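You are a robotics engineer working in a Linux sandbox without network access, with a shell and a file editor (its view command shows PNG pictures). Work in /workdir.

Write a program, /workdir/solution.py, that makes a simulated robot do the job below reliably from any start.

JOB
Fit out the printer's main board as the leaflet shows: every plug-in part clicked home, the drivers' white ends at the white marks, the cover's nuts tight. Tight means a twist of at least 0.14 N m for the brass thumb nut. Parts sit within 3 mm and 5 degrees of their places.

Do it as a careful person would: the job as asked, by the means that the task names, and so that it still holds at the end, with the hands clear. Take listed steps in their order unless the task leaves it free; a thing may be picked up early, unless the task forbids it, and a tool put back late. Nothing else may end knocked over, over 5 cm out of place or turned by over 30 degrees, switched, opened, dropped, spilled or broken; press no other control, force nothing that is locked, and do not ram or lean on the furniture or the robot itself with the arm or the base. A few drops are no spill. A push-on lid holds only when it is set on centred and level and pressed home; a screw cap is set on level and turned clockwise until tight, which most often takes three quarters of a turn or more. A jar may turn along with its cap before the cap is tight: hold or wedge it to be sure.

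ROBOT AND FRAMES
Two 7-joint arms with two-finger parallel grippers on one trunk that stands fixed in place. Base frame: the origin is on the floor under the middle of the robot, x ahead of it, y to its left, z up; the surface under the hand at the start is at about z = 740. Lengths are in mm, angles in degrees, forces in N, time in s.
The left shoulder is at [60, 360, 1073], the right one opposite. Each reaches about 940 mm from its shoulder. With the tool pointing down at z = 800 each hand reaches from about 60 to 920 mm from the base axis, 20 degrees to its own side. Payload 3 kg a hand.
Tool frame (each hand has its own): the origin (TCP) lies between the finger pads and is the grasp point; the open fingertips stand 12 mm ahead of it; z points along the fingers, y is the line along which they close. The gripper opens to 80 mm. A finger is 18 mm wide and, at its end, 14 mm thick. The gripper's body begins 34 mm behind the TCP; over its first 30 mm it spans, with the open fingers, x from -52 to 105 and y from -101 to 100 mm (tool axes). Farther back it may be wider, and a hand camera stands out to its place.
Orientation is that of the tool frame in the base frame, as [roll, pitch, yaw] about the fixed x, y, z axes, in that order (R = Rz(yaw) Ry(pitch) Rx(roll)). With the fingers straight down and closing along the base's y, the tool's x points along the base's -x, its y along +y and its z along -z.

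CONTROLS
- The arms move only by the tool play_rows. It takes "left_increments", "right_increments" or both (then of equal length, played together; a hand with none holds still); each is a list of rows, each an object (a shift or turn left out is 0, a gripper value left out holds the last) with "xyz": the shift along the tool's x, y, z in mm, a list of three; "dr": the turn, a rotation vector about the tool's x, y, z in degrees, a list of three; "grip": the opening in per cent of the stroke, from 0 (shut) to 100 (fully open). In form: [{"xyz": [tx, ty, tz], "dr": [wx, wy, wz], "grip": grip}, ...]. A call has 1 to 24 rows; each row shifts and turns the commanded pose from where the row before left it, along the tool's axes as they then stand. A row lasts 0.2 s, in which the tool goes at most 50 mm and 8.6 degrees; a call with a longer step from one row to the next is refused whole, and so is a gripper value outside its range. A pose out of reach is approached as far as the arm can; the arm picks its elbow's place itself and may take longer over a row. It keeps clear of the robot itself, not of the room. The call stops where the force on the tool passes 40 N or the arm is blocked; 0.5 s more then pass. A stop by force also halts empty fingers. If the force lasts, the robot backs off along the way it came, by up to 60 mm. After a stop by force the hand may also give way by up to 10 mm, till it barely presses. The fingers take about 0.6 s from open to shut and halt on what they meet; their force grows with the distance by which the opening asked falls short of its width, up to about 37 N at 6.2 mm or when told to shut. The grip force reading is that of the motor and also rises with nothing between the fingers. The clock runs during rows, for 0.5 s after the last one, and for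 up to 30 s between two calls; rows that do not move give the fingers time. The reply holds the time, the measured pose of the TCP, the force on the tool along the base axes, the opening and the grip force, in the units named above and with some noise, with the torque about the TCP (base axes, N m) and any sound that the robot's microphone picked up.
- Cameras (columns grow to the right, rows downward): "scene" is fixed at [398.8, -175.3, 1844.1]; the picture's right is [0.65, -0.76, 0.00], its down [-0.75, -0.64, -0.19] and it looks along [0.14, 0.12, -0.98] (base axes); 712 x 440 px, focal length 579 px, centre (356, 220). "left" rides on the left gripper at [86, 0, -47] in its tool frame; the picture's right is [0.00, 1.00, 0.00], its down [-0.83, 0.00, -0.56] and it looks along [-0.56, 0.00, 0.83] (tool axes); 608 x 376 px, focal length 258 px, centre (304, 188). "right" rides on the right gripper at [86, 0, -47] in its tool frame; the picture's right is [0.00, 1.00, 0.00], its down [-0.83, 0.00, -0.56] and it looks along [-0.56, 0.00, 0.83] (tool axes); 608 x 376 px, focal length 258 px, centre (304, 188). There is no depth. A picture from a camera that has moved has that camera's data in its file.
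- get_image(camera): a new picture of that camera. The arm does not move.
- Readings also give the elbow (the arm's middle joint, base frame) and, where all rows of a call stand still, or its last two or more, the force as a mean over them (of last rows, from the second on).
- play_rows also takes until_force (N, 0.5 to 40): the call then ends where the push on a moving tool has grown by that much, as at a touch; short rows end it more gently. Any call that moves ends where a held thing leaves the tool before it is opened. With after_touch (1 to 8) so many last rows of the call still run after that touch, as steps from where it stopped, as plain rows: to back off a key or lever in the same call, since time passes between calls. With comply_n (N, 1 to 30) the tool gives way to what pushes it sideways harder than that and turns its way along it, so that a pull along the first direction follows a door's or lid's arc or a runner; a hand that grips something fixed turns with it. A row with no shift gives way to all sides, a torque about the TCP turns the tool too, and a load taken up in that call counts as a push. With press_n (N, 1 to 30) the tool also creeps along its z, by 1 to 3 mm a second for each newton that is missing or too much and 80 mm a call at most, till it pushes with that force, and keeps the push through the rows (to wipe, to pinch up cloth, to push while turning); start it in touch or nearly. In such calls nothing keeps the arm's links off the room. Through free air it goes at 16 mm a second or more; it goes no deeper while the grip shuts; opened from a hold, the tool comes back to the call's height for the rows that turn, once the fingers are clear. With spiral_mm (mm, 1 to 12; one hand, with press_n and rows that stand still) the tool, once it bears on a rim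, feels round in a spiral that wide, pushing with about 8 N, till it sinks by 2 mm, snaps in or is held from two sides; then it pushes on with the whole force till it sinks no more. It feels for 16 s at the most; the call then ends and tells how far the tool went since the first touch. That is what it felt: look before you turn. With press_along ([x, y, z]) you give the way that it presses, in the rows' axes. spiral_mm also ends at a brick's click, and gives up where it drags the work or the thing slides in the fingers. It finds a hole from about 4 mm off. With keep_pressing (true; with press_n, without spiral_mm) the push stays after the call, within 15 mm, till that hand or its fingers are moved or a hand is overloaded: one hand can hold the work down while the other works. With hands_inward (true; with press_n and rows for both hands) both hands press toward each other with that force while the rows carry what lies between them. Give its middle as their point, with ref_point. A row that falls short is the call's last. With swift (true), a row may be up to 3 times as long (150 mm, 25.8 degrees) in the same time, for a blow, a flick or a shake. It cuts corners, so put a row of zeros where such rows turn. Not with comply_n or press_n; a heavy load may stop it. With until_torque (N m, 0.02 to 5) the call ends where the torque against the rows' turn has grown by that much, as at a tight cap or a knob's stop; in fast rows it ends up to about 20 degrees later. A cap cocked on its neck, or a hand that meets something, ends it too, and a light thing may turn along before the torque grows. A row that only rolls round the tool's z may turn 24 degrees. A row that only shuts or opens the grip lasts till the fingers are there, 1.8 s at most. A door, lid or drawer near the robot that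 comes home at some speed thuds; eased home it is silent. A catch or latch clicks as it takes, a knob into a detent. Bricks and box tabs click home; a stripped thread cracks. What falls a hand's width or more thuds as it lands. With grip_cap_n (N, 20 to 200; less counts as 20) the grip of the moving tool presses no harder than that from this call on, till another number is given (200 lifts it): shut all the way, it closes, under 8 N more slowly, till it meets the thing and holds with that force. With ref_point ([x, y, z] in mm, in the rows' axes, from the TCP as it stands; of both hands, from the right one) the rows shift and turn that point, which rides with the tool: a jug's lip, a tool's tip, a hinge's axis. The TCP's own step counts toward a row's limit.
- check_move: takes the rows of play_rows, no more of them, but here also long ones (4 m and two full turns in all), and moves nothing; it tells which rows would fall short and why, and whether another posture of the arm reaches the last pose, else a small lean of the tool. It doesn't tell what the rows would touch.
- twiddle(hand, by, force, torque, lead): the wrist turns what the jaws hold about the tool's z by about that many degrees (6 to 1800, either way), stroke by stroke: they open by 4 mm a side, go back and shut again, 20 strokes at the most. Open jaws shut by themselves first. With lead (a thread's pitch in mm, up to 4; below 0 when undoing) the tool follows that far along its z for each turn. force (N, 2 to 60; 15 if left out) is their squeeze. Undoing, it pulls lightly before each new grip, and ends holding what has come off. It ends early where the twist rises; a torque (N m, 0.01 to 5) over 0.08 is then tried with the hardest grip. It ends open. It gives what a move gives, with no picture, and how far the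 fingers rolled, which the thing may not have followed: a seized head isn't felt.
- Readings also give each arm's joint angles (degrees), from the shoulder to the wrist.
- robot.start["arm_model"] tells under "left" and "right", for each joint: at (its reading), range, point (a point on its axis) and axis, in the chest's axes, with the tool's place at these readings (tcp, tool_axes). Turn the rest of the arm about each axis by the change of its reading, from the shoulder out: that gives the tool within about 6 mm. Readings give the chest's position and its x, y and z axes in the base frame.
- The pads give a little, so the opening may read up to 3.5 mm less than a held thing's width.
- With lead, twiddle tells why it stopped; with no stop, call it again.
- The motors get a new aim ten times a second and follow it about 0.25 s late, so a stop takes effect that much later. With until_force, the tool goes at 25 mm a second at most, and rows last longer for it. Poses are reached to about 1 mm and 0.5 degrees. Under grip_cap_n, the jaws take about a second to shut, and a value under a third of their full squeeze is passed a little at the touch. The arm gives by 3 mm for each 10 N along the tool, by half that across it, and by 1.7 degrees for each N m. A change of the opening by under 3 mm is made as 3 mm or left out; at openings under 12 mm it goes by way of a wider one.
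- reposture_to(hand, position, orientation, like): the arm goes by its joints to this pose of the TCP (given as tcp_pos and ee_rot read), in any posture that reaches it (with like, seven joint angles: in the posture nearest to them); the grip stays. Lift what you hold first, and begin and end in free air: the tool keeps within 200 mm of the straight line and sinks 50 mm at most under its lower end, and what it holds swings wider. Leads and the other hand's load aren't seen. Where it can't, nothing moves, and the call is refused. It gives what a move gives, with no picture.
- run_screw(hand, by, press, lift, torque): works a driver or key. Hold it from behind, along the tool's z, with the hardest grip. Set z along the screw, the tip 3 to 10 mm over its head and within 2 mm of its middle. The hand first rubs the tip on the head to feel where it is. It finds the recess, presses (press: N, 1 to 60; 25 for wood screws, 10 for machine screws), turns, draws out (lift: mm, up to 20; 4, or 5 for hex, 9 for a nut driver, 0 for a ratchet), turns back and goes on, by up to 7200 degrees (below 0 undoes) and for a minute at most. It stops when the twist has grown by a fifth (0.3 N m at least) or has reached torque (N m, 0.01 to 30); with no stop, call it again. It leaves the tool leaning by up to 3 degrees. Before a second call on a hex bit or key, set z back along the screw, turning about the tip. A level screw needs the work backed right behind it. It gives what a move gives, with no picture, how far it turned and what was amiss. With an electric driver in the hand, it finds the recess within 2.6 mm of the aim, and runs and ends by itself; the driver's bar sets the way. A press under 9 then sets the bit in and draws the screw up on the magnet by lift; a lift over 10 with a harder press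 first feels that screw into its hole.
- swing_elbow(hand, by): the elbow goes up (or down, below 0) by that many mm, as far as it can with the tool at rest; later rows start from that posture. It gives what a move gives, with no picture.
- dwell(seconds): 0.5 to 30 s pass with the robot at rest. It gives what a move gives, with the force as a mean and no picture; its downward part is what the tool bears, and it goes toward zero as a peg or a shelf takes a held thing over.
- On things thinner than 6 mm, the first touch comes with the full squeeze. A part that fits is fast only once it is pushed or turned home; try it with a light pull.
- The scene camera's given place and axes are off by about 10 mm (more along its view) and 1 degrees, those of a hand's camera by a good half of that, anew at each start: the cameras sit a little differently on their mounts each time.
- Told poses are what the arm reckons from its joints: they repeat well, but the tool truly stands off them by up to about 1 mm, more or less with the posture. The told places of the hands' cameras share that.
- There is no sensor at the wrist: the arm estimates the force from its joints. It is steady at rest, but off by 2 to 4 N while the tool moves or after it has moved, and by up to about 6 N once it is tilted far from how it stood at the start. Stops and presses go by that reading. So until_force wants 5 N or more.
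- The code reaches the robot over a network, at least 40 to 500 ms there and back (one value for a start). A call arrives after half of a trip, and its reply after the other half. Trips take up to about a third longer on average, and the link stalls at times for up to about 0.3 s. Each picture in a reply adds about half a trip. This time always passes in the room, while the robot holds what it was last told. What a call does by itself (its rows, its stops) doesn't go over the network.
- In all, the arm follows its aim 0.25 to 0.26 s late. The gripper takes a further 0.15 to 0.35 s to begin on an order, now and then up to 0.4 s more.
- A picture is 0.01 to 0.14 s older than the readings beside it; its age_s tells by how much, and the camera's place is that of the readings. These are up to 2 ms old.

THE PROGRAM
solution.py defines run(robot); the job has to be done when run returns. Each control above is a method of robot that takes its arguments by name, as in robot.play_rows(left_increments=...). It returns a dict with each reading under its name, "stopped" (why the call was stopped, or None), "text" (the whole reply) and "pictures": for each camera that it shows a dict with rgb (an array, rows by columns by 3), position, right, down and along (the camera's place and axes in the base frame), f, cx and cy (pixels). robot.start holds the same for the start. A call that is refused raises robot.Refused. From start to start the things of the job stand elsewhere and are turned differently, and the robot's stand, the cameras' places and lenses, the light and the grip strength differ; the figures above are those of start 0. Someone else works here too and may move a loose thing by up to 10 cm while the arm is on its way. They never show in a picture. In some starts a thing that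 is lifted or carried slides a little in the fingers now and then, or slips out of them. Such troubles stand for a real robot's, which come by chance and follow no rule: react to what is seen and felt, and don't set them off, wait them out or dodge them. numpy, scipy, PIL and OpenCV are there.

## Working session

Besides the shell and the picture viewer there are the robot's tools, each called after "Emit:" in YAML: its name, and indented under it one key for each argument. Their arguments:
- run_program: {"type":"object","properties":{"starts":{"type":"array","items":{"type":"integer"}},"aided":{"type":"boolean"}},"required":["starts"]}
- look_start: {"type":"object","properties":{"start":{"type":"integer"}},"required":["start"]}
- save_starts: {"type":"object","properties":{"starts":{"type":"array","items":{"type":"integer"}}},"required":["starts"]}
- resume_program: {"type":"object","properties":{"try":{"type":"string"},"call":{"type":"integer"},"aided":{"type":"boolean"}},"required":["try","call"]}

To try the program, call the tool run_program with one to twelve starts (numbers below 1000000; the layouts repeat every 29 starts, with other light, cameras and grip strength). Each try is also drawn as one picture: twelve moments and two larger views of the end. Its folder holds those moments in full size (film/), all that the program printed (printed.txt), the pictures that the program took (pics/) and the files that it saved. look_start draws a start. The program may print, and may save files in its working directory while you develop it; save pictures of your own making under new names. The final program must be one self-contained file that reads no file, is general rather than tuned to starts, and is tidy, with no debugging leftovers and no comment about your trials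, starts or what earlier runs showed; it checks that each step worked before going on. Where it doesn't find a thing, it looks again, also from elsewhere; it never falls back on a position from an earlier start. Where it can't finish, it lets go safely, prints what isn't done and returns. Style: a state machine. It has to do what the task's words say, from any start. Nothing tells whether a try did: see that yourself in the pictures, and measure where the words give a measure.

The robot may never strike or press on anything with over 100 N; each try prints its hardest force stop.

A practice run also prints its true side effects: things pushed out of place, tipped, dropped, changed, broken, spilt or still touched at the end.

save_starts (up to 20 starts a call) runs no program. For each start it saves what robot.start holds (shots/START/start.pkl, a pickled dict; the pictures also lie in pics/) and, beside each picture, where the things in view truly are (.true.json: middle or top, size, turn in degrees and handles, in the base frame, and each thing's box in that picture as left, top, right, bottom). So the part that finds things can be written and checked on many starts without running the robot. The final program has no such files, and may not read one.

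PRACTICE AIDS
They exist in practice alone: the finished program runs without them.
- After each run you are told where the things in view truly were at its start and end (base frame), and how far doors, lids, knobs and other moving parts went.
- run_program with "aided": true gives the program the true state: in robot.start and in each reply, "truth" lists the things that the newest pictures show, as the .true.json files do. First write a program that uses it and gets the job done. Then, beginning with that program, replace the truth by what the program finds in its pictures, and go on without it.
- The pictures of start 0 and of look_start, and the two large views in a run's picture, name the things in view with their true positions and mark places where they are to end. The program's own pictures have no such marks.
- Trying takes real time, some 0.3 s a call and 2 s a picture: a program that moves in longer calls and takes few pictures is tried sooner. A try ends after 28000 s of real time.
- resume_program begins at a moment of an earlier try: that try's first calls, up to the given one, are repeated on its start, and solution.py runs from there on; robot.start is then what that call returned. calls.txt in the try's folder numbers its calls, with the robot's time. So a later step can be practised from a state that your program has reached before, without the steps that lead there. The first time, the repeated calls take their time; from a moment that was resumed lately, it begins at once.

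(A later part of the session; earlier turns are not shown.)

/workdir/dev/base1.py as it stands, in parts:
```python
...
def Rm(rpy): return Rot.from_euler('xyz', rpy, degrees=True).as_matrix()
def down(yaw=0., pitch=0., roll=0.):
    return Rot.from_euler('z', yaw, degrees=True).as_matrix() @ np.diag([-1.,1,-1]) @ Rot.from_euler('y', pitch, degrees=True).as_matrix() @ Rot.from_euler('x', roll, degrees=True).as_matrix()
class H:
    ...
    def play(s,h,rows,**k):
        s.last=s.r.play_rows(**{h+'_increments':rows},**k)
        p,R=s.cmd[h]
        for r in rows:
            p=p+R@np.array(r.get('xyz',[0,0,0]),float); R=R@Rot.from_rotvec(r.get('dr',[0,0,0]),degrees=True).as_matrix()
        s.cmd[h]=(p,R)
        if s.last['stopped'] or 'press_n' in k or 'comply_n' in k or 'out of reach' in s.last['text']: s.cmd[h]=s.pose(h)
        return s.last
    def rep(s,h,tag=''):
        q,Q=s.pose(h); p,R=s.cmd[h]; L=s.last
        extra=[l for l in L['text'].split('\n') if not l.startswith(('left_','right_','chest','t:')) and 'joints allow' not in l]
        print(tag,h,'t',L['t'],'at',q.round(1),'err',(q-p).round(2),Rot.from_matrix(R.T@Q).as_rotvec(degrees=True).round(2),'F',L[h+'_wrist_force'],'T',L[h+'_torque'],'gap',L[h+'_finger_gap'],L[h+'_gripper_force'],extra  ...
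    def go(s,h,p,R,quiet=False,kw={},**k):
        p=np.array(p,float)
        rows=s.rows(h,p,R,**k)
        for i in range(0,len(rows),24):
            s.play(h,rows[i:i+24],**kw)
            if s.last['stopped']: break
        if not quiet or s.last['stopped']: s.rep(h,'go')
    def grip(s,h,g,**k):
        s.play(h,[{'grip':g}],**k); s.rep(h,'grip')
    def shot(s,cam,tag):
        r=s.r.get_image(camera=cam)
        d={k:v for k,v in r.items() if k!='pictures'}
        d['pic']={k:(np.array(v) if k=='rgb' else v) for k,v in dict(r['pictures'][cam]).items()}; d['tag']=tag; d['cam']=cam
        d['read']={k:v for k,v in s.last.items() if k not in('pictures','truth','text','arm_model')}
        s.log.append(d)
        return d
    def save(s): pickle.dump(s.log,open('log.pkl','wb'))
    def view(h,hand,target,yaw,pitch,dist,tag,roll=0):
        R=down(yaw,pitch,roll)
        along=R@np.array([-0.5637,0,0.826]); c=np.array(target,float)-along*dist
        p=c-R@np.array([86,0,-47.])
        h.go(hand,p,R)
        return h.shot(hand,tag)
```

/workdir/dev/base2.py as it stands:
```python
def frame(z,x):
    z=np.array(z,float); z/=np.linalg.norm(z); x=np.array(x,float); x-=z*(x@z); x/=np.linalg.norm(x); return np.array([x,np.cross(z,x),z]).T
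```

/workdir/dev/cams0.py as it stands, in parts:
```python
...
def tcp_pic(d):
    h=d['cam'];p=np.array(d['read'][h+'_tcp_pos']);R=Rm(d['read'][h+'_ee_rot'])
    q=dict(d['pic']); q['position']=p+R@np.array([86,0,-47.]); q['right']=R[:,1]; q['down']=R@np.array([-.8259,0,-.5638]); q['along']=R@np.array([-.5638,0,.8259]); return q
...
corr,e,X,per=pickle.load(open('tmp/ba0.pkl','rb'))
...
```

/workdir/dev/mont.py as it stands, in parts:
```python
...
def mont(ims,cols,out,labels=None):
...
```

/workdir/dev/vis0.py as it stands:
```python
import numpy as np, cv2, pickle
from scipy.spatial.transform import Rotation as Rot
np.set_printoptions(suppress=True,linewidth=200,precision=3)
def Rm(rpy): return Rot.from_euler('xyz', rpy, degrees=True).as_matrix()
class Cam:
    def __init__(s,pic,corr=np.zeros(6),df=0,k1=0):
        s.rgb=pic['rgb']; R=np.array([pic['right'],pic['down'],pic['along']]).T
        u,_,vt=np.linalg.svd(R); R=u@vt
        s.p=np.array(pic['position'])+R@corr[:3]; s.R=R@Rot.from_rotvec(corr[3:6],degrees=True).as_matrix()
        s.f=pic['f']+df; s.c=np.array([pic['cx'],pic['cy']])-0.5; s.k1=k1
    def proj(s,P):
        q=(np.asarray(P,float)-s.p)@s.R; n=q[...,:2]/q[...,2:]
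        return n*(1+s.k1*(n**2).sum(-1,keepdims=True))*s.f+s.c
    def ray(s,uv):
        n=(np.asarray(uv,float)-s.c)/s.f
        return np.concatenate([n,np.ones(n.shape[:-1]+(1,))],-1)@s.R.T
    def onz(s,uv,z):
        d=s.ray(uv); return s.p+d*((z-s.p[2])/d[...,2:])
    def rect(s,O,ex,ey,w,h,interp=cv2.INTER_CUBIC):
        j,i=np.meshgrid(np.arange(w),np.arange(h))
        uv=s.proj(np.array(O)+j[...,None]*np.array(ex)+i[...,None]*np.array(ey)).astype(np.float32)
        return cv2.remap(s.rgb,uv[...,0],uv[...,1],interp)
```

View /workdir/tmp/a.png

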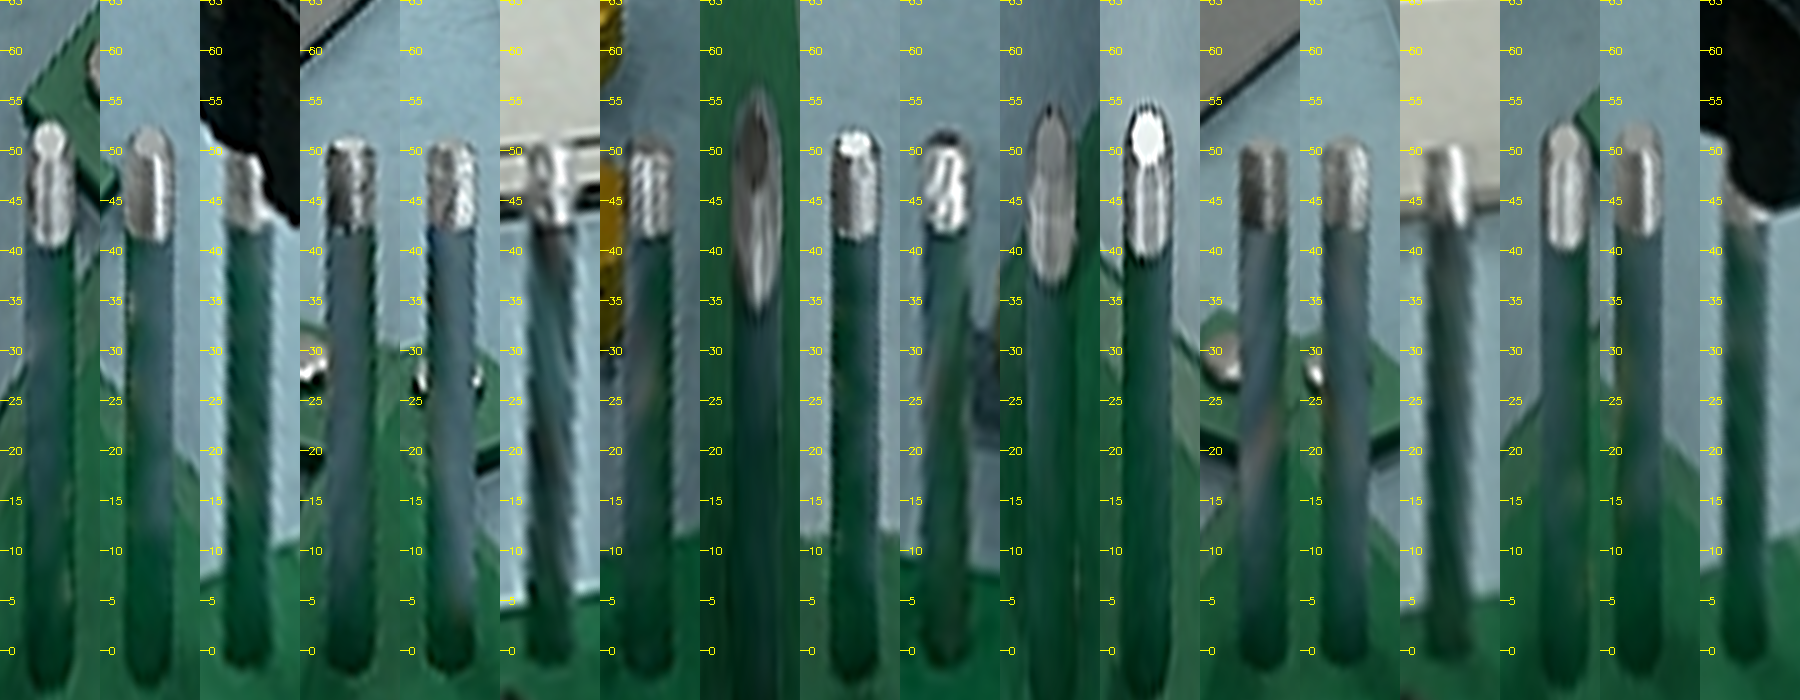

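```bash
cd /workdir; python3 -c "
import sys; sys.path.insert(0,'dev')
from cams0 import *
L=pickle.load(open('runs/006_start0/log.pkl','rb'))
ims=[]
for i,kind in ((0,'x'),(1,'y'),(4,'x')):
    d=L[i]; c=Cam(tcp_pic(d),corr['right']); p=np.array(d['read']['left_tcp_pos']);R=Rm(d['read']['left_ee_rot'])
    if kind=='x':
        s=.25; im=np.ascontiguousarray(c.rect(p+R@[-75,0,-130],R@[s,0,0],R@[0,0,s],800,600)); x0=-75
    else:
        s=.28; im=np.ascontiguousarray(c.rect(p+R@[0,-112,-130],R@[0,s,0],R@[0,0,s],800,600)); x0=-112
    for x in range(-110,130,10):
        for z in range(-130,30,10):
            cv2.circle(im,(int((x-x0)/s),int((z+130)/s)),1,(255,0,255),-1)
        cv2.putText(im,str(x),(int((x-x0)/s)-10,595),0,.35,(255,0,0))
    for z in range(-130,30,10): cv2.putText(im,str(z),(0,int((z+130)/s)+4),0,.35,(255,0,0))
    ims.append(im)
ims.append(np.ascontiguousarray(cv2.resize(L[5]['pic']['rgb'][200:,180:430],None,fx=3.2,fy=3.2,interpolation=cv2.INTER_CUBIC)))
mont(ims,2,'tmp/a.png')
"
```

```text
(no output)
```

View /workdir/tmp/a.png

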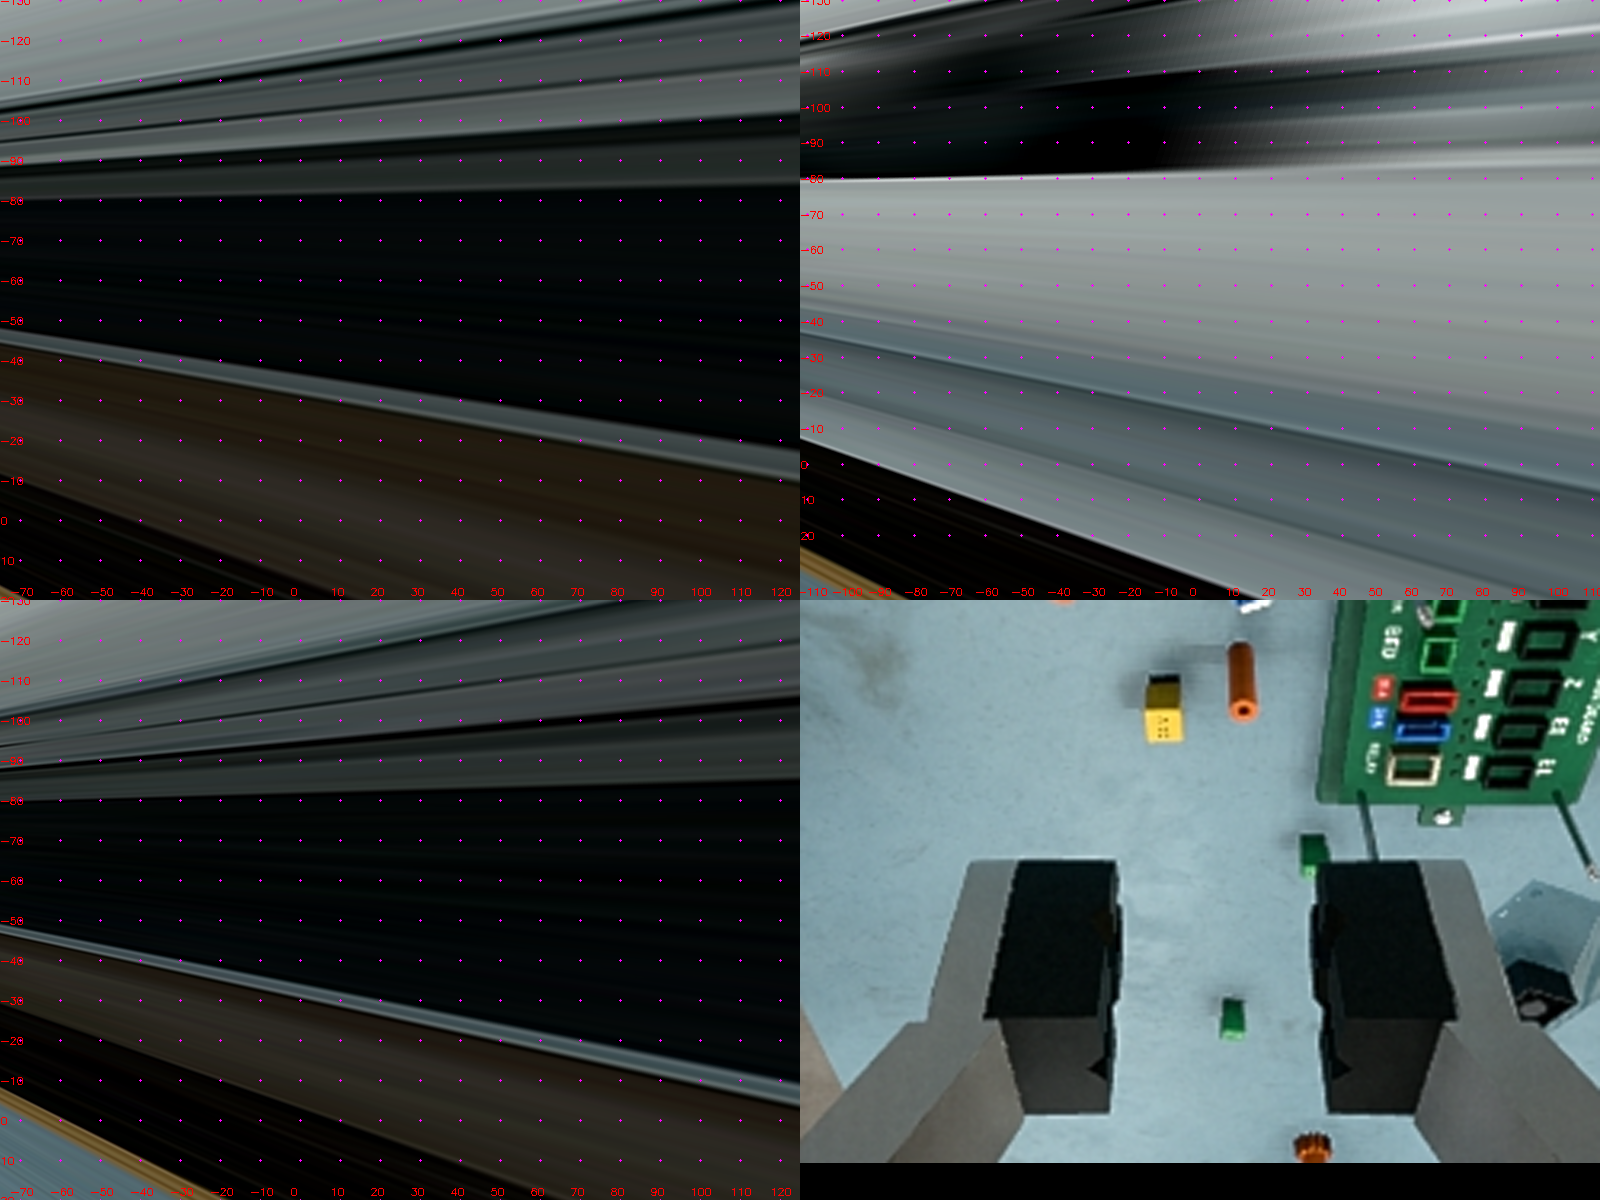

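```bash
cd /workdir; python3 -c "
import sys; sys.path.insert(0,'dev')
from cams0 import *
L=pickle.load(open('runs/006_start0/log.pkl','rb'))
ims=[]
for i,kind in ((0,'y'),(1,'x'),(2,'x'),(4,'y')):
    d=L[i]; c=Cam(tcp_pic(d),corr['right']); p=np.array(d['read']['left_tcp_pos']);R=Rm(d['read']['left_ee_rot'])
    if kind=='x':
        s=.28; im=np.ascontiguousarray(c.rect(p+R@[-90,0,-130],R@[s,0,0],R@[0,0,s],800,540)); x0=-90
    else:
        s=.28; im=np.ascontiguousarray(c.rect(p+R@[0,-112,-130],R@[0,s,0],R@[0,0,s],800,540)); x0=-112
    for x in range(-110,130,10):
        for z in range(-130,30,10):
            cv2.circle(im,(int((x-x0)/s),int((z+130)/s)),1,(255,0,255),-1)
        cv2.putText(im,str(x),(int((x-x0)/s)-10,535),0,.35,(255,0,0))
    for z in range(-130,30,10): cv2.putText(im,str(z),(0,int((z+130)/s)+4),0,.35,(255,0,0))
    ims.append(im); print(R.T@(c.p-p))
mont(ims,2,'tmp/a.png')
"
```

```text
[-258.394   -1.9    -76.154]
[   5.903 -308.275  -75.972]
[ -2.784 308.113 -76.302]
[-209.125   -4.69   -75.854]
```

View /workdir/tmp/a.png

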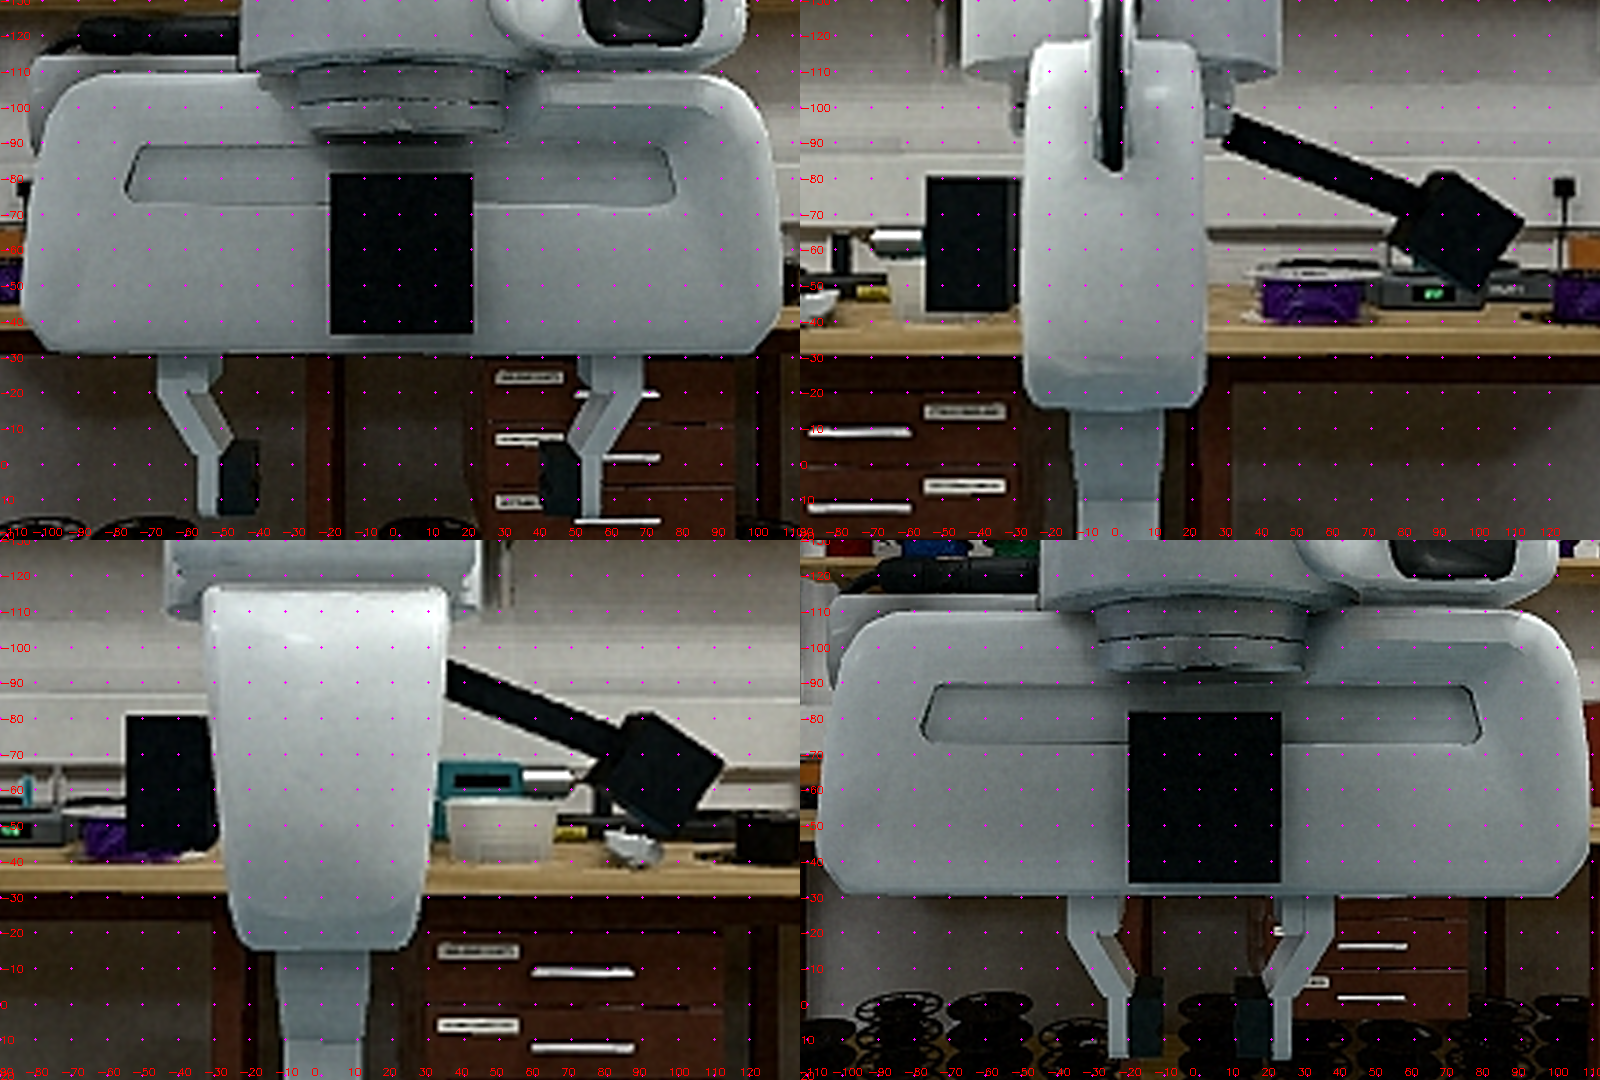

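```bash
cd /workdir; cat >> dev/base2.py <<'EOF'
BO=np.array([629.45,-119.8,756.3]); BYAW=-0.23; BR=Rot.from_euler('z',BYAW,degrees=True).as_matrix()
def bp(x,y,z): return BO+BR@np.array([x,y,z],float)
def turn_to(h,hand,p,yaw,pitch=0):
    # go by way of the yaw that the joint allows
    P,R=h.cmd[hand]; y0=np.degrees(np.arctan2(-R[1,0],-R[0,0]))
    lo=-245 if hand=='left' else -105
    y0=(y0-lo)%360+lo; y1=(yaw-lo)%360+lo
    if abs(y1-y0)>150: h.go(hand,(P+np.array(p))/2,down((y0+y1)/2),quiet=True)
    h.go(hand,p,down(y1,pitch),quiet=True)
def pick(h,hand,c,yaw,tipz,w,tag):
    turn_to(h,hand,[c[0],c[1],860],yaw)
    h.play(hand,[{'grip':(w+12)/.8}])
    h.go(hand,[c[0],c[1],825],down(yaw),quiet=True); h.shot(hand,tag+' pre')
    h.go(hand,[c[0],c[1],tipz+12],down(yaw),step=25); h.shot(hand,tag+' at')
    h.grip(hand,0)
    h.go(hand,[c[0],c[1],860],down(yaw),step=25); h.shot(hand,tag+' held')
def steps(h,hand,ds):
    for d in ds:
        h.play(hand,[{'xyz':[0,0,d]},{},{}]); h.rep(hand,'step')
EOF
cat dev/base1.py dev/base2.py > solution.py; cat >> solution.py <<'EOF'
def run(robot):
    h=H(robot)
    h.go('right',[450,-380,1000],down())
    pick(h,'left',(648,139),-103,751,20,'drv')
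    turn_to(h,'left',bp(20,56,100),-90+BYAW)
    h.go('left',bp(20,56,23+12),down(-90+BYAW)); h.shot('left','drv hover')
    steps(h,'left',[4,2,2,2,2,2,2,2])
    h.shot('left','drv in')
    h.go('left',bp(20,56,23),down(-90+BYAW))
    h.grip('left',35)
    h.go('left',bp(20,56,100),down(-90+BYAW))
    pick(h,'left',(375,191),35,751,20,'drv')
    turn_to(h,'left',bp(20,28,100),-90+BYAW)
    h.go('left',bp(20,28+2,23+9),down(-90+BYAW)); h.shot('left','drv hover')
    h.play('left',[{}]*5,press_n=20,spiral_mm=4); h.rep('left','spiral')
    h.shot('left','drv in')
    h.grip('left',35)
    h.go('left',bp(20,28,100),down(-90+BYAW))
    h.go('left',[450,380,1000],down())
    pick(h,'right',(519,-426),171-90,752,12,'term')
    turn_to(h,'right',bp(-28,52,100),90+BYAW)
    h.go('right',bp(-28+1,52,24+14),down(90+BYAW)); h.shot('right','term hover')
    steps(h,'right',[4,2,2,2,2,2,2,2,2])
    h.shot('right','term in')
    h.go('right',bp(-28,52,24),down(90+BYAW))
    h.grip('right',25)
    h.go('right',bp(-28,52,100),down(90+BYAW))
    pick(h,'right',(481,-138),2,754,21,'relay')
    turn_to(h,'right',bp(-28,-50,100),90+BYAW)
    h.go('right',bp(-28,-50,26+10),down(90+BYAW)); h.shot('right','relay hover')
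    h.play('right',[{}]*5,press_n=25); h.rep('right','press')
    h.play('right',[{}]*5,press_n=25); h.rep('right','press')
    h.shot('right','relay in')
    h.grip('right',35)
    h.go('right',bp(-28,-50,100),down(90+BYAW))
    h.view('right',bp(0,0,0),0,0,200,'board')
    h.save()
EOF
```

```text
(no output)
```

Emit:
run_program:
  starts: [0]
  aided: true

```text
start 0: the program ran to its end; ended at 106 s after 86 calls; force stops 1, the hardest at 40 N; side effects: none; picture: runs/007_start0/film.png
truly, at the start (base frame, mm): spacer sleeve middle [739.0, -41.0, 760.0], turned -103.0 degrees; spacer sleeve middle [814.0, 14.0, 760.0], turned -5.0 degrees; spacer sleeve middle [444.0, -50.0, 760.0], turned 152.0 degrees; spacer sleeve middle [517.0, -114.0, 760.0], turned -98.0 degrees; fan cover middle [710.0, -392.0, 752.0], turned 63.0 degrees; motor driver middle [375.0, 191.0, 751.0], turned 35.0 degrees; motor driver middle [648.0, 139.0, 751.0], turned -103.0 degrees; motor driver middle [644.0, 84.0, 751.0], turned 100.0 degrees; motor driver middle [484.0, -19.0, 751.0], turned 89.0 degrees; motor driver middle [519.0, -65.0, 751.0], turned 22.0 degrees; terminal block middle [519.0, -426.0, 751.0], turned 171.0 degrees; terminal block middle [561.0, -252.0, 751.0], turned 0.0 degrees; red fuse middle [513.0, 241.0, 743.0], turned 0.0 degrees; blue fuse middle [787.0, -88.0, 743.0], turned -93.0 degrees; yellow relay middle [481.0, -138.0, 753.0], turned 2.0 degrees; brass thumb nut middle [512.0, 133.0, 748.0], turned 129.0 degrees
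truly, at the end (base frame, mm): spacer sleeve middle [739.0, -41.0, 760.0], turned -103.0 degrees; spacer sleeve middle [814.0, 14.0, 760.0], turned -5.0 degrees; spacer sleeve middle [517.0, -114.0, 760.0], turned -98.0 degrees; fan cover middle [710.0, -392.0, 752.0], turned 63.0 degrees; motor driver middle [375.0, 192.0, 751.0], turned 35.0 degrees; motor driver middle [650.0, -64.0, 767.0], turned -90.0 degrees; motor driver middle [644.0, 84.0, 751.0], turned 100.0 degrees; motor driver middle [519.0, -65.0, 751.0], turned 22.0 degrees; terminal block middle [587.0, -67.0, 768.0], turned -2.0 degrees; terminal block middle [561.0, -252.0, 751.0], turned 0.0 degrees; red fuse middle [513.0, 241.0, 743.0], turned 0.0 degrees; blue fuse middle [787.0, -88.0, 743.0], turned -93.0 degrees; yellow relay middle [602.0, -170.0, 769.0], turned 90.0 degrees; brass thumb nut middle [512.0, 133.0, 748.0], turned 129.0 degrees; brass thumb nut middle [591.0, 56.0, 748.0], turned -88.0 degrees; brass thumb nut middle [585.0, 12.0, 748.0], turned -91.0 degrees
t 77.7 at [603.4 -67.  789.6] err [ 0.74  0.69 13.3 ] [ 0.3  -0.1  -0.03] F [-7.9, -4.7, 26.9] T [-0.02, -0.08, -0.01] gap 14.8 37.0 ['stops so far: 1, the hardest at 40 N']
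step right t 78.9 at [603.5 -66.9 789.6] err [ 0.84  0.79 15.3 ] [ 0.4  -0.   -0.03] F [-9.6, -5.7, 31.2] T [-0.02, -0.05, 0.0] gap 14.8 37.2 ['stops so far: 1, the hardest at 40 N']
go right t 79.9 at [603.5 -66.9 789.6] err [1.84 0.79 9.3 ] [ 0.4  -0.1  -0.03] F [-3.1, -1.6, 19.5] T [0.05, -0.14, -0.01] gap 14.8 36.6 ['stops so far: 1, the hardest at 40 N']
grip right t 81.7 at [603.3 -66.9 789.5] err [1.64 0.79 9.2 ] [ 0.4  -0.1  -0.03] F [-1.5, -0.5, 1.5] T [0.13, -0.09, 0.04] gap 19.8 0.0 ['stops so far: 1, the hardest at 40 N']
go right t 82.7 at [601.5 -67.5 857.1] err [-0.16  0.19  0.8 ] [ 0.    0.2  -0.03] F [-0.2, -0.7, 0.7] T [0.21, -0.11, 0.0] gap 19.8 0.1 ['stops so far: 1, the hardest at 40 N']
go right t 88.8 at [ 481.5 -137.3  766.7] err [0.5 0.7 0.7] [-0.   0.1  0.3] F [-1.3, 0.3, 1.7] T [-0.16, -0.24, -0.03] gap 32.8 0.0 ['stops so far: 1, the hardest at 40 N']
grip right t 90.3 at [ 480.9 -137.7  766.2] err [-0.1  0.3  0.2] [0.1 0.1 0.2] F [-0.2, -0.7, 1.6] T [0.04, -0.13, -0.14] gap 20.0 36.6 ['stops so far: 1, the hardest at 40 N']
go right t 91.7 at [ 480.3 -137.6  859.9] err [-0.7  0.4 -0.1] [0.1 0.1 0.2] F [1.4, 0.5, 0.2] T [-0.07, -0.08, -0.11] gap 20.0 36.8 ['stops so far: 1, the hardest at 40 N']
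go right t 95.8 at [ 600.8 -169.5  793.5] err [-0.45  0.19  1.2 ] [0.1  0.   0.37] F [0.0, -1.3, 0.8] T [0.02, -0.05, 0.01] gap 20.0 37.0 ['stops so far: 1, the hardest at 40 N']
press right t 97.6 at [ 602.1 -170.2  781.8] err [0. 0. 0.] [0. 0. 0.] F [-7.1, -4.7, 21.8] T [-0.02, 0.17, -0.08] gap 20.0 36.8 ['heard: snap', 'stops so far: 1, the hardest at 40 N']
press right t 99.3 at [ 602.1 -170.2  781.7] err [0. 0. 0.] [0. 0. 0.] F [-9.0, -5.3, 26.2] T [-0.02, 0.21, -0.09] gap 20.0 36.9 ['stops so far: 1, the hardest at 40 N']
grip right t 101.5 at [ 602.1 -170.3  781.8] err [ 0.  -0.1  0.1] [-0.2 -0.  -0.1] F [0.3, -0.6, 1.1] T [-0.03, -0.15, -0.06] gap 28.1 0.0 ['stops so far: 1, the hardest at 40 N']
go right t 102.6 at [ 600.6 -169.4  845.7] err [ -0.65   0.29 -10.6 ] [-0.    0.   -0.13] F [0.2, -1.1, 1.1] T [0.13, -0.08, -0.18] gap 28.1 0.1 ['stops so far: 1, the hardest at 40 N']
go right t 105.6 at [ 602.1 -118.5  864. ] err [ -0.61   1.3  -10.5 ] [ 0.2  0.3 -0.4] F [-1.1, -0.3, 1.9] T [0.0, -0.26, -0.11] gap 28.1 0.1 ['stops so far: 1, the hardest at 40 N']
```

```bash
cd /workdir; cat runs/007_start0/printed.txt | sed 's/err \[[^]]*\] \[[^]]*\]//' | cut -c1-400
```

```text
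go right t 1.2 at [ 449.6 -380.  1000.1]  F [1.3, 0.4, 1.4] T [-0.17, 0.24, -0.01] gap 80.1 0.1 
go left t 8.2 at [648.1 138.5 763.2]  F [-0.5, 0.8, -1.2] T [-0.24, -0.18, 0.23] gap 32.5 0.0 
grip left t 9.6 at [647.9 138.7 763. ]  F [-0.6, 1.1, -1.6] T [-0.24, -0.23, 0.21] gap 17.9 36.8 
go left t 11.0 at [647.5 138.7 860. ]  F [1.7, 1.6, -1.9] T [-0.17, 0.09, 0.09] gap 17.9 37.2 
go left t 13.9 at [649.4 -64.3 792.4]  F [2.3, 1.9, -0.8] T [-0.1, 0.29, 0.26] gap 17.9 36.9 
step left t 15.3 at [649.5 -63.9 788.1]  F [0.7, 1.5, -1.5] T [-0.17, 0.12, 0.29] gap 17.9 37.8 
step left t 16.5 at [649.6 -64.4 786.7]  F [0.3, -0.2, 0.3] T [-0.12, 0.01, 0.29] gap 17.9 37.1 
step left t 17.7 at [649.8 -64.4 785.3]  F [0.1, 2.7, 2.4] T [-0.22, 0.18, 0.28] gap 17.9 36.7 
step left t 19.0 at [649.8 -64.5 785. ]  F [-1.0, 3.6, 4.5] T [-0.21, 0.2, 0.3] gap 17.9 37.2 
step left t 20.2 at [649.7 -64.5 784.1]  F [-2.8, 5.1, 8.8] T [-0.2, 0.22, 0.32] gap 17.9 37.3 
step left t 21.4 at [649.7 -64.4 783.1]  F [-2.9, 4.4, 9.0] T [-0.1, 0.26, 0.38] gap 17.9 37.3 
step left t 22.7 at [649.8 -64.4 782.8]  F [-4.1, 5.4, 11.6] T [-0.09, 0.27, 0.38] gap 17.9 36.8 
step left t 23.9 at [649.7 -64.5 779. ]  F [-3.5, 5.6, 8.0] T [-0.28, 0.16, 0.41] gap 17.9 37.1 ['heard: snap']
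go left t 24.9 at [649.7 -64.4 779. ]  F [1.2, 2.3, -3.1] T [-0.34, 0.09, 0.41] gap 17.9 36.8 
grip left t 25.9 at [649.8 -64.4 780. ]  F [-0.1, 3.3, -3.1] T [-0.36, 0.02, 0.34] gap 27.8 0.0 
go left t 27.0 at [649.6 -63.7 856.8]  F [-0.4, -0.4, -2.9] T [0.18, -0.1, 0.16] gap 27.8 0.0 
go left t 34.4 at [374.7 190.6 763.4]  F [0.2, 0.8, -2.5] T [-0.13, -0.13, 0.38] gap 32.0 0.0 
grip left t 36.0 at [374.6 190.7 763.2]  F [0.5, 0.5, -2.2] T [-0.11, -0.1, 0.39] gap 17.9 37.6 
go left t 37.2 at [374.9 190.7 831.2]  F [1.0, -0.3, -0.8] T [0.04, -0.03, 0.04] gap 0.0 29.2 ['stopped in row 3 (left hand): the held thing left the tool; the commanded pose is now the measured one']
go left t 42.4 at [648.9 -90.2 788.6]  F [0.8, 0.9, -1.1] T [-0.06, -0.05, 0.37] gap 0.0 29.3 
spiral left t 48.8 at [652.1 -87.1 775.9]  F [0.3, 2.1, 0.4] T [-0.35, -0.01, 0.2] gap 0.0 28.8 ['the left tool went since the first touch: [3.3, 2.5, 0.0]', 'stops so far: 1, the hardest at 40 N', 'stopped in row 5 (left hand): the force on the tool passed its limit at 40 N (the readings are from after the stop); the commanded pose is now the measured one']
grip left t 50.3 at [652.1 -87.3 775.8]  F [0.9, 1.2, -0.8] T [-0.37, -0.02, 0.2] gap 28.1 0.0 ['stops so far: 1, the hardest at 40 N']
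go left t 51.5 at [649.4 -92.4 856. ]  F [4.4, -0.2, -0.9] T [0.03, 0.46, 0.18] gap 28.1 0.0 ['stops so far: 1, the hardest at 40 N']
go left t 54.5 at [451.2 379.8 999.3]  F [-1.4, 1.2, -2.7] T [0.09, -0.32, 0.18] gap 28.1 0.1 ['stops so far: 1, the hardest at 40 N']
go right t 61.0 at [ 518.9 -425.5  764.7]  F [0.1, -0.2, 1.0] T [-0.03, -0.17, 0.0] gap 23.9 0.0 ['stops so far: 1, the hardest at 40 N']
grip right t 62.4 at [ 518.9 -425.5  764.7]  F [0.5, -0.2, 1.1] T [-0.08, -0.09, 0.04] gap 14.8 36.7 ['stops so far: 1, the hardest at 40 N']
go right t 63.9 at [ 518.2 -425.9  860.1]  F [-0.5, 0.9, 0.9] T [-0.12, -0.32, 0.1] gap 14.8 37.0 ['stops so far: 1, the hardest at 40 N']
go right t 67.6 at [603.  -67.  794.7]  F [0.0, 0.2, 0.4] T [-0.22, 0.02, 0.01] gap 14.8 37.4 ['stops so far: 1, the hardest at 40 N']
step right t 69.0 at [602.8 -67.2 791.1]  F [-0.5, -0.7, 1.5] T [-0.08, -0.04, 0.01] gap 14.8 36.9 ['stops so far: 1, the hardest at 40 N']
step right t 70.2 at [603.2 -67.2 789.6]  F [-0.4, -0.9, 4.0] T [0.02, -0.22, 0.04] gap 14.8 36.7 ['stops so far: 1, the hardest at 40 N']
step right t 71.5 at [603.2 -67.2 789.6]  F [-1.7, -1.6, 6.8] T [0.01, -0.2, 0.02] gap 14.8 37.0 ['stops so far: 1, the hardest at 40 N']
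step right t 72.7 at [603.3 -67.1 789.6]  F [-2.1, -1.3, 12.1] T [0.06, -0.16, 0.0] gap 14.8 37.1 ['stops so far: 1, the hardest at 40 N']
step right t 74.0 at [603.3 -67.1 789.6]  F [-2.9, -1.8, 14.3] T [0.05, -0.14, 0.0] gap 14.8 36.6 ['stops so far: 1, the hardest at 40 N']
step right t 75.2 at [603.3 -67.  789.6]  F [-4.6, -2.8, 18.5] T [0.03, -0.13, 0.0] gap 14.8 37.0 ['stops so far: 1, the hardest at 40 N']
step right t 76.4 at [603.4 -67.  789.6]  F [-6.2, -3.8, 22.7] T [0.0, -0.09, -0.01] gap 14.8 36.5 ['stops so far: 1, the hardest at 40 N']
step right t 77.7 at [603.4 -67.  789.6]  F [-7.9, -4.7, 26.9] T [-0.02, -0.08, -0.01] gap 14.8 37.0 ['stops so far: 1, the hardest at 40 N']
step right t 78.9 at [603.5 -66.9 789.6]  F [-9.6, -5.7, 31.2] T [-0.02, -0.05, 0.0] gap 14.8 37.2 ['stops so far: 1, the hardest at 40 N']
go right t 79.9 at [603.5 -66.9 789.6]  F [-3.1, -1.6, 19.5] T [0.05, -0.14, -0.01] gap 14.8 36.6 ['stops so far: 1, the hardest at 40 N']
grip right t 81.7 at [603.3 -66.9 789.5]  F [-1.5, -0.5, 1.5] T [0.13, -0.09, 0.04] gap 19.8 0.0 ['stops so far: 1, the hardest at 40 N']
go right t 82.7 at [601.5 -67.5 857.1]  F [-0.2, -0.7, 0.7] T [0.21, -0.11, 0.0] gap 19.8 0.1 ['stops so far: 1, the hardest at 40 N']
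go right t 88.8 at [ 481.5 -137.3  766.7]  F [-1.3, 0.3, 1.7] T [-0.16, -0.24, -0.03] gap 32.8 0.0 ['stops so far: 1, the hardest at 40 N']
grip right t 90.3 at [ 480.9 -137.7  766.2]  F [-0.2, -0.7, 1.6] T [0.04, -0.13, -0.14] gap 20.0 36.6 ['stops so far: 1, the hardest at 40 N']
go right t 91.7 at [ 480.3 -137.6  859.9]  F [1.4, 0.5, 0.2] T [-0.07, -0.08, -0.11] gap 20.0 36.8 ['stops so far: 1, the hardest at 40 N']
go right t 95.8 at [ 600.8 -169.5  793.5]  F [0.0, -1.3, 0.8] T [0.02, -0.05, 0.01] gap 20.0 37.0 ['stops so far: 1, the hardest at 40 N']
press right t 97.6 at [ 602.1 -170.2  781.8]  F [-7.1, -4.7, 21.8] T [-0.02, 0.17, -0.08] gap 20.0 36.8 ['heard: snap', 'stops so far: 1, the hardest at 40 N']
press right t 99.3 at [ 602.1 -170.2  781.7]  F [-9.0, -5.3, 26.2] T [-0.02, 0.21, -0.09] gap 20.0 36.9 ['stops so far: 1, the hardest at 40 N']
grip right t 101.5 at [ 602.1 -170.3  781.8]  F [0.3, -0.6, 1.1] T [-0.03, -0.15, -0.06] gap 28.1 0.0 ['stops so far: 1, the hardest at 40 N']
go right t 102.6 at [ 600.6 -169.4  845.7]  F [0.2, -1.1, 1.1] T [0.13, -0.08, -0.18] gap 28.1 0.1 ['stops so far: 1, the hardest at 40 N']
go right t 105.6 at [ 602.1 -118.5  864. ]  F [-1.1, -0.3, 1.9] T [0.0, -0.26, -0.11] gap 28.1 0.1 ['stops so far: 1, the hardest at 40 N']
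```

```bash
cd /workdir; python3 -c "
import sys; sys.path.insert(0,'dev')
from cams0 import *
L=pickle.load(open('runs/007_start0/log.pkl','rb'))
print([(i,d['tag']) for i,d in enumerate(L)])
sel=[0,1,2,3,4,7,12,13,14,17,18,19]
mont([cv2.resize(L[i]['pic']['rgb'][156:,174:434],None,fx=1.8,fy=1.8,interpolation=cv2.INTER_CUBIC) for i in sel],4,'tmp/a.png',[L[i]['tag'] for i in sel])
Image.fromarray(L[-1]['pic']['rgb'][60:300,130:480]).rotate(180).resize((1050,720),Image.BICUBIC).save('tmp/b.png')
"
```

```text
[(0, 'drv pre'), (1, 'drv at'), (2, 'drv held'), (3, 'drv hover'), (4, 'drv in'), (5, 'drv pre'), (6, 'drv at'), (7, 'drv held'), (8, 'drv hover'), (9, 'drv in'), (10, 'term pre'), (11, 'term at'), (12, 'term held'), (13, 'term hover'), (14, 'term in'), (15, 'relay pre'), (16, 'relay at'), (17, 'relay held'), (18, 'relay hover'), (19, 'relay in'), (20, 'board')]
```

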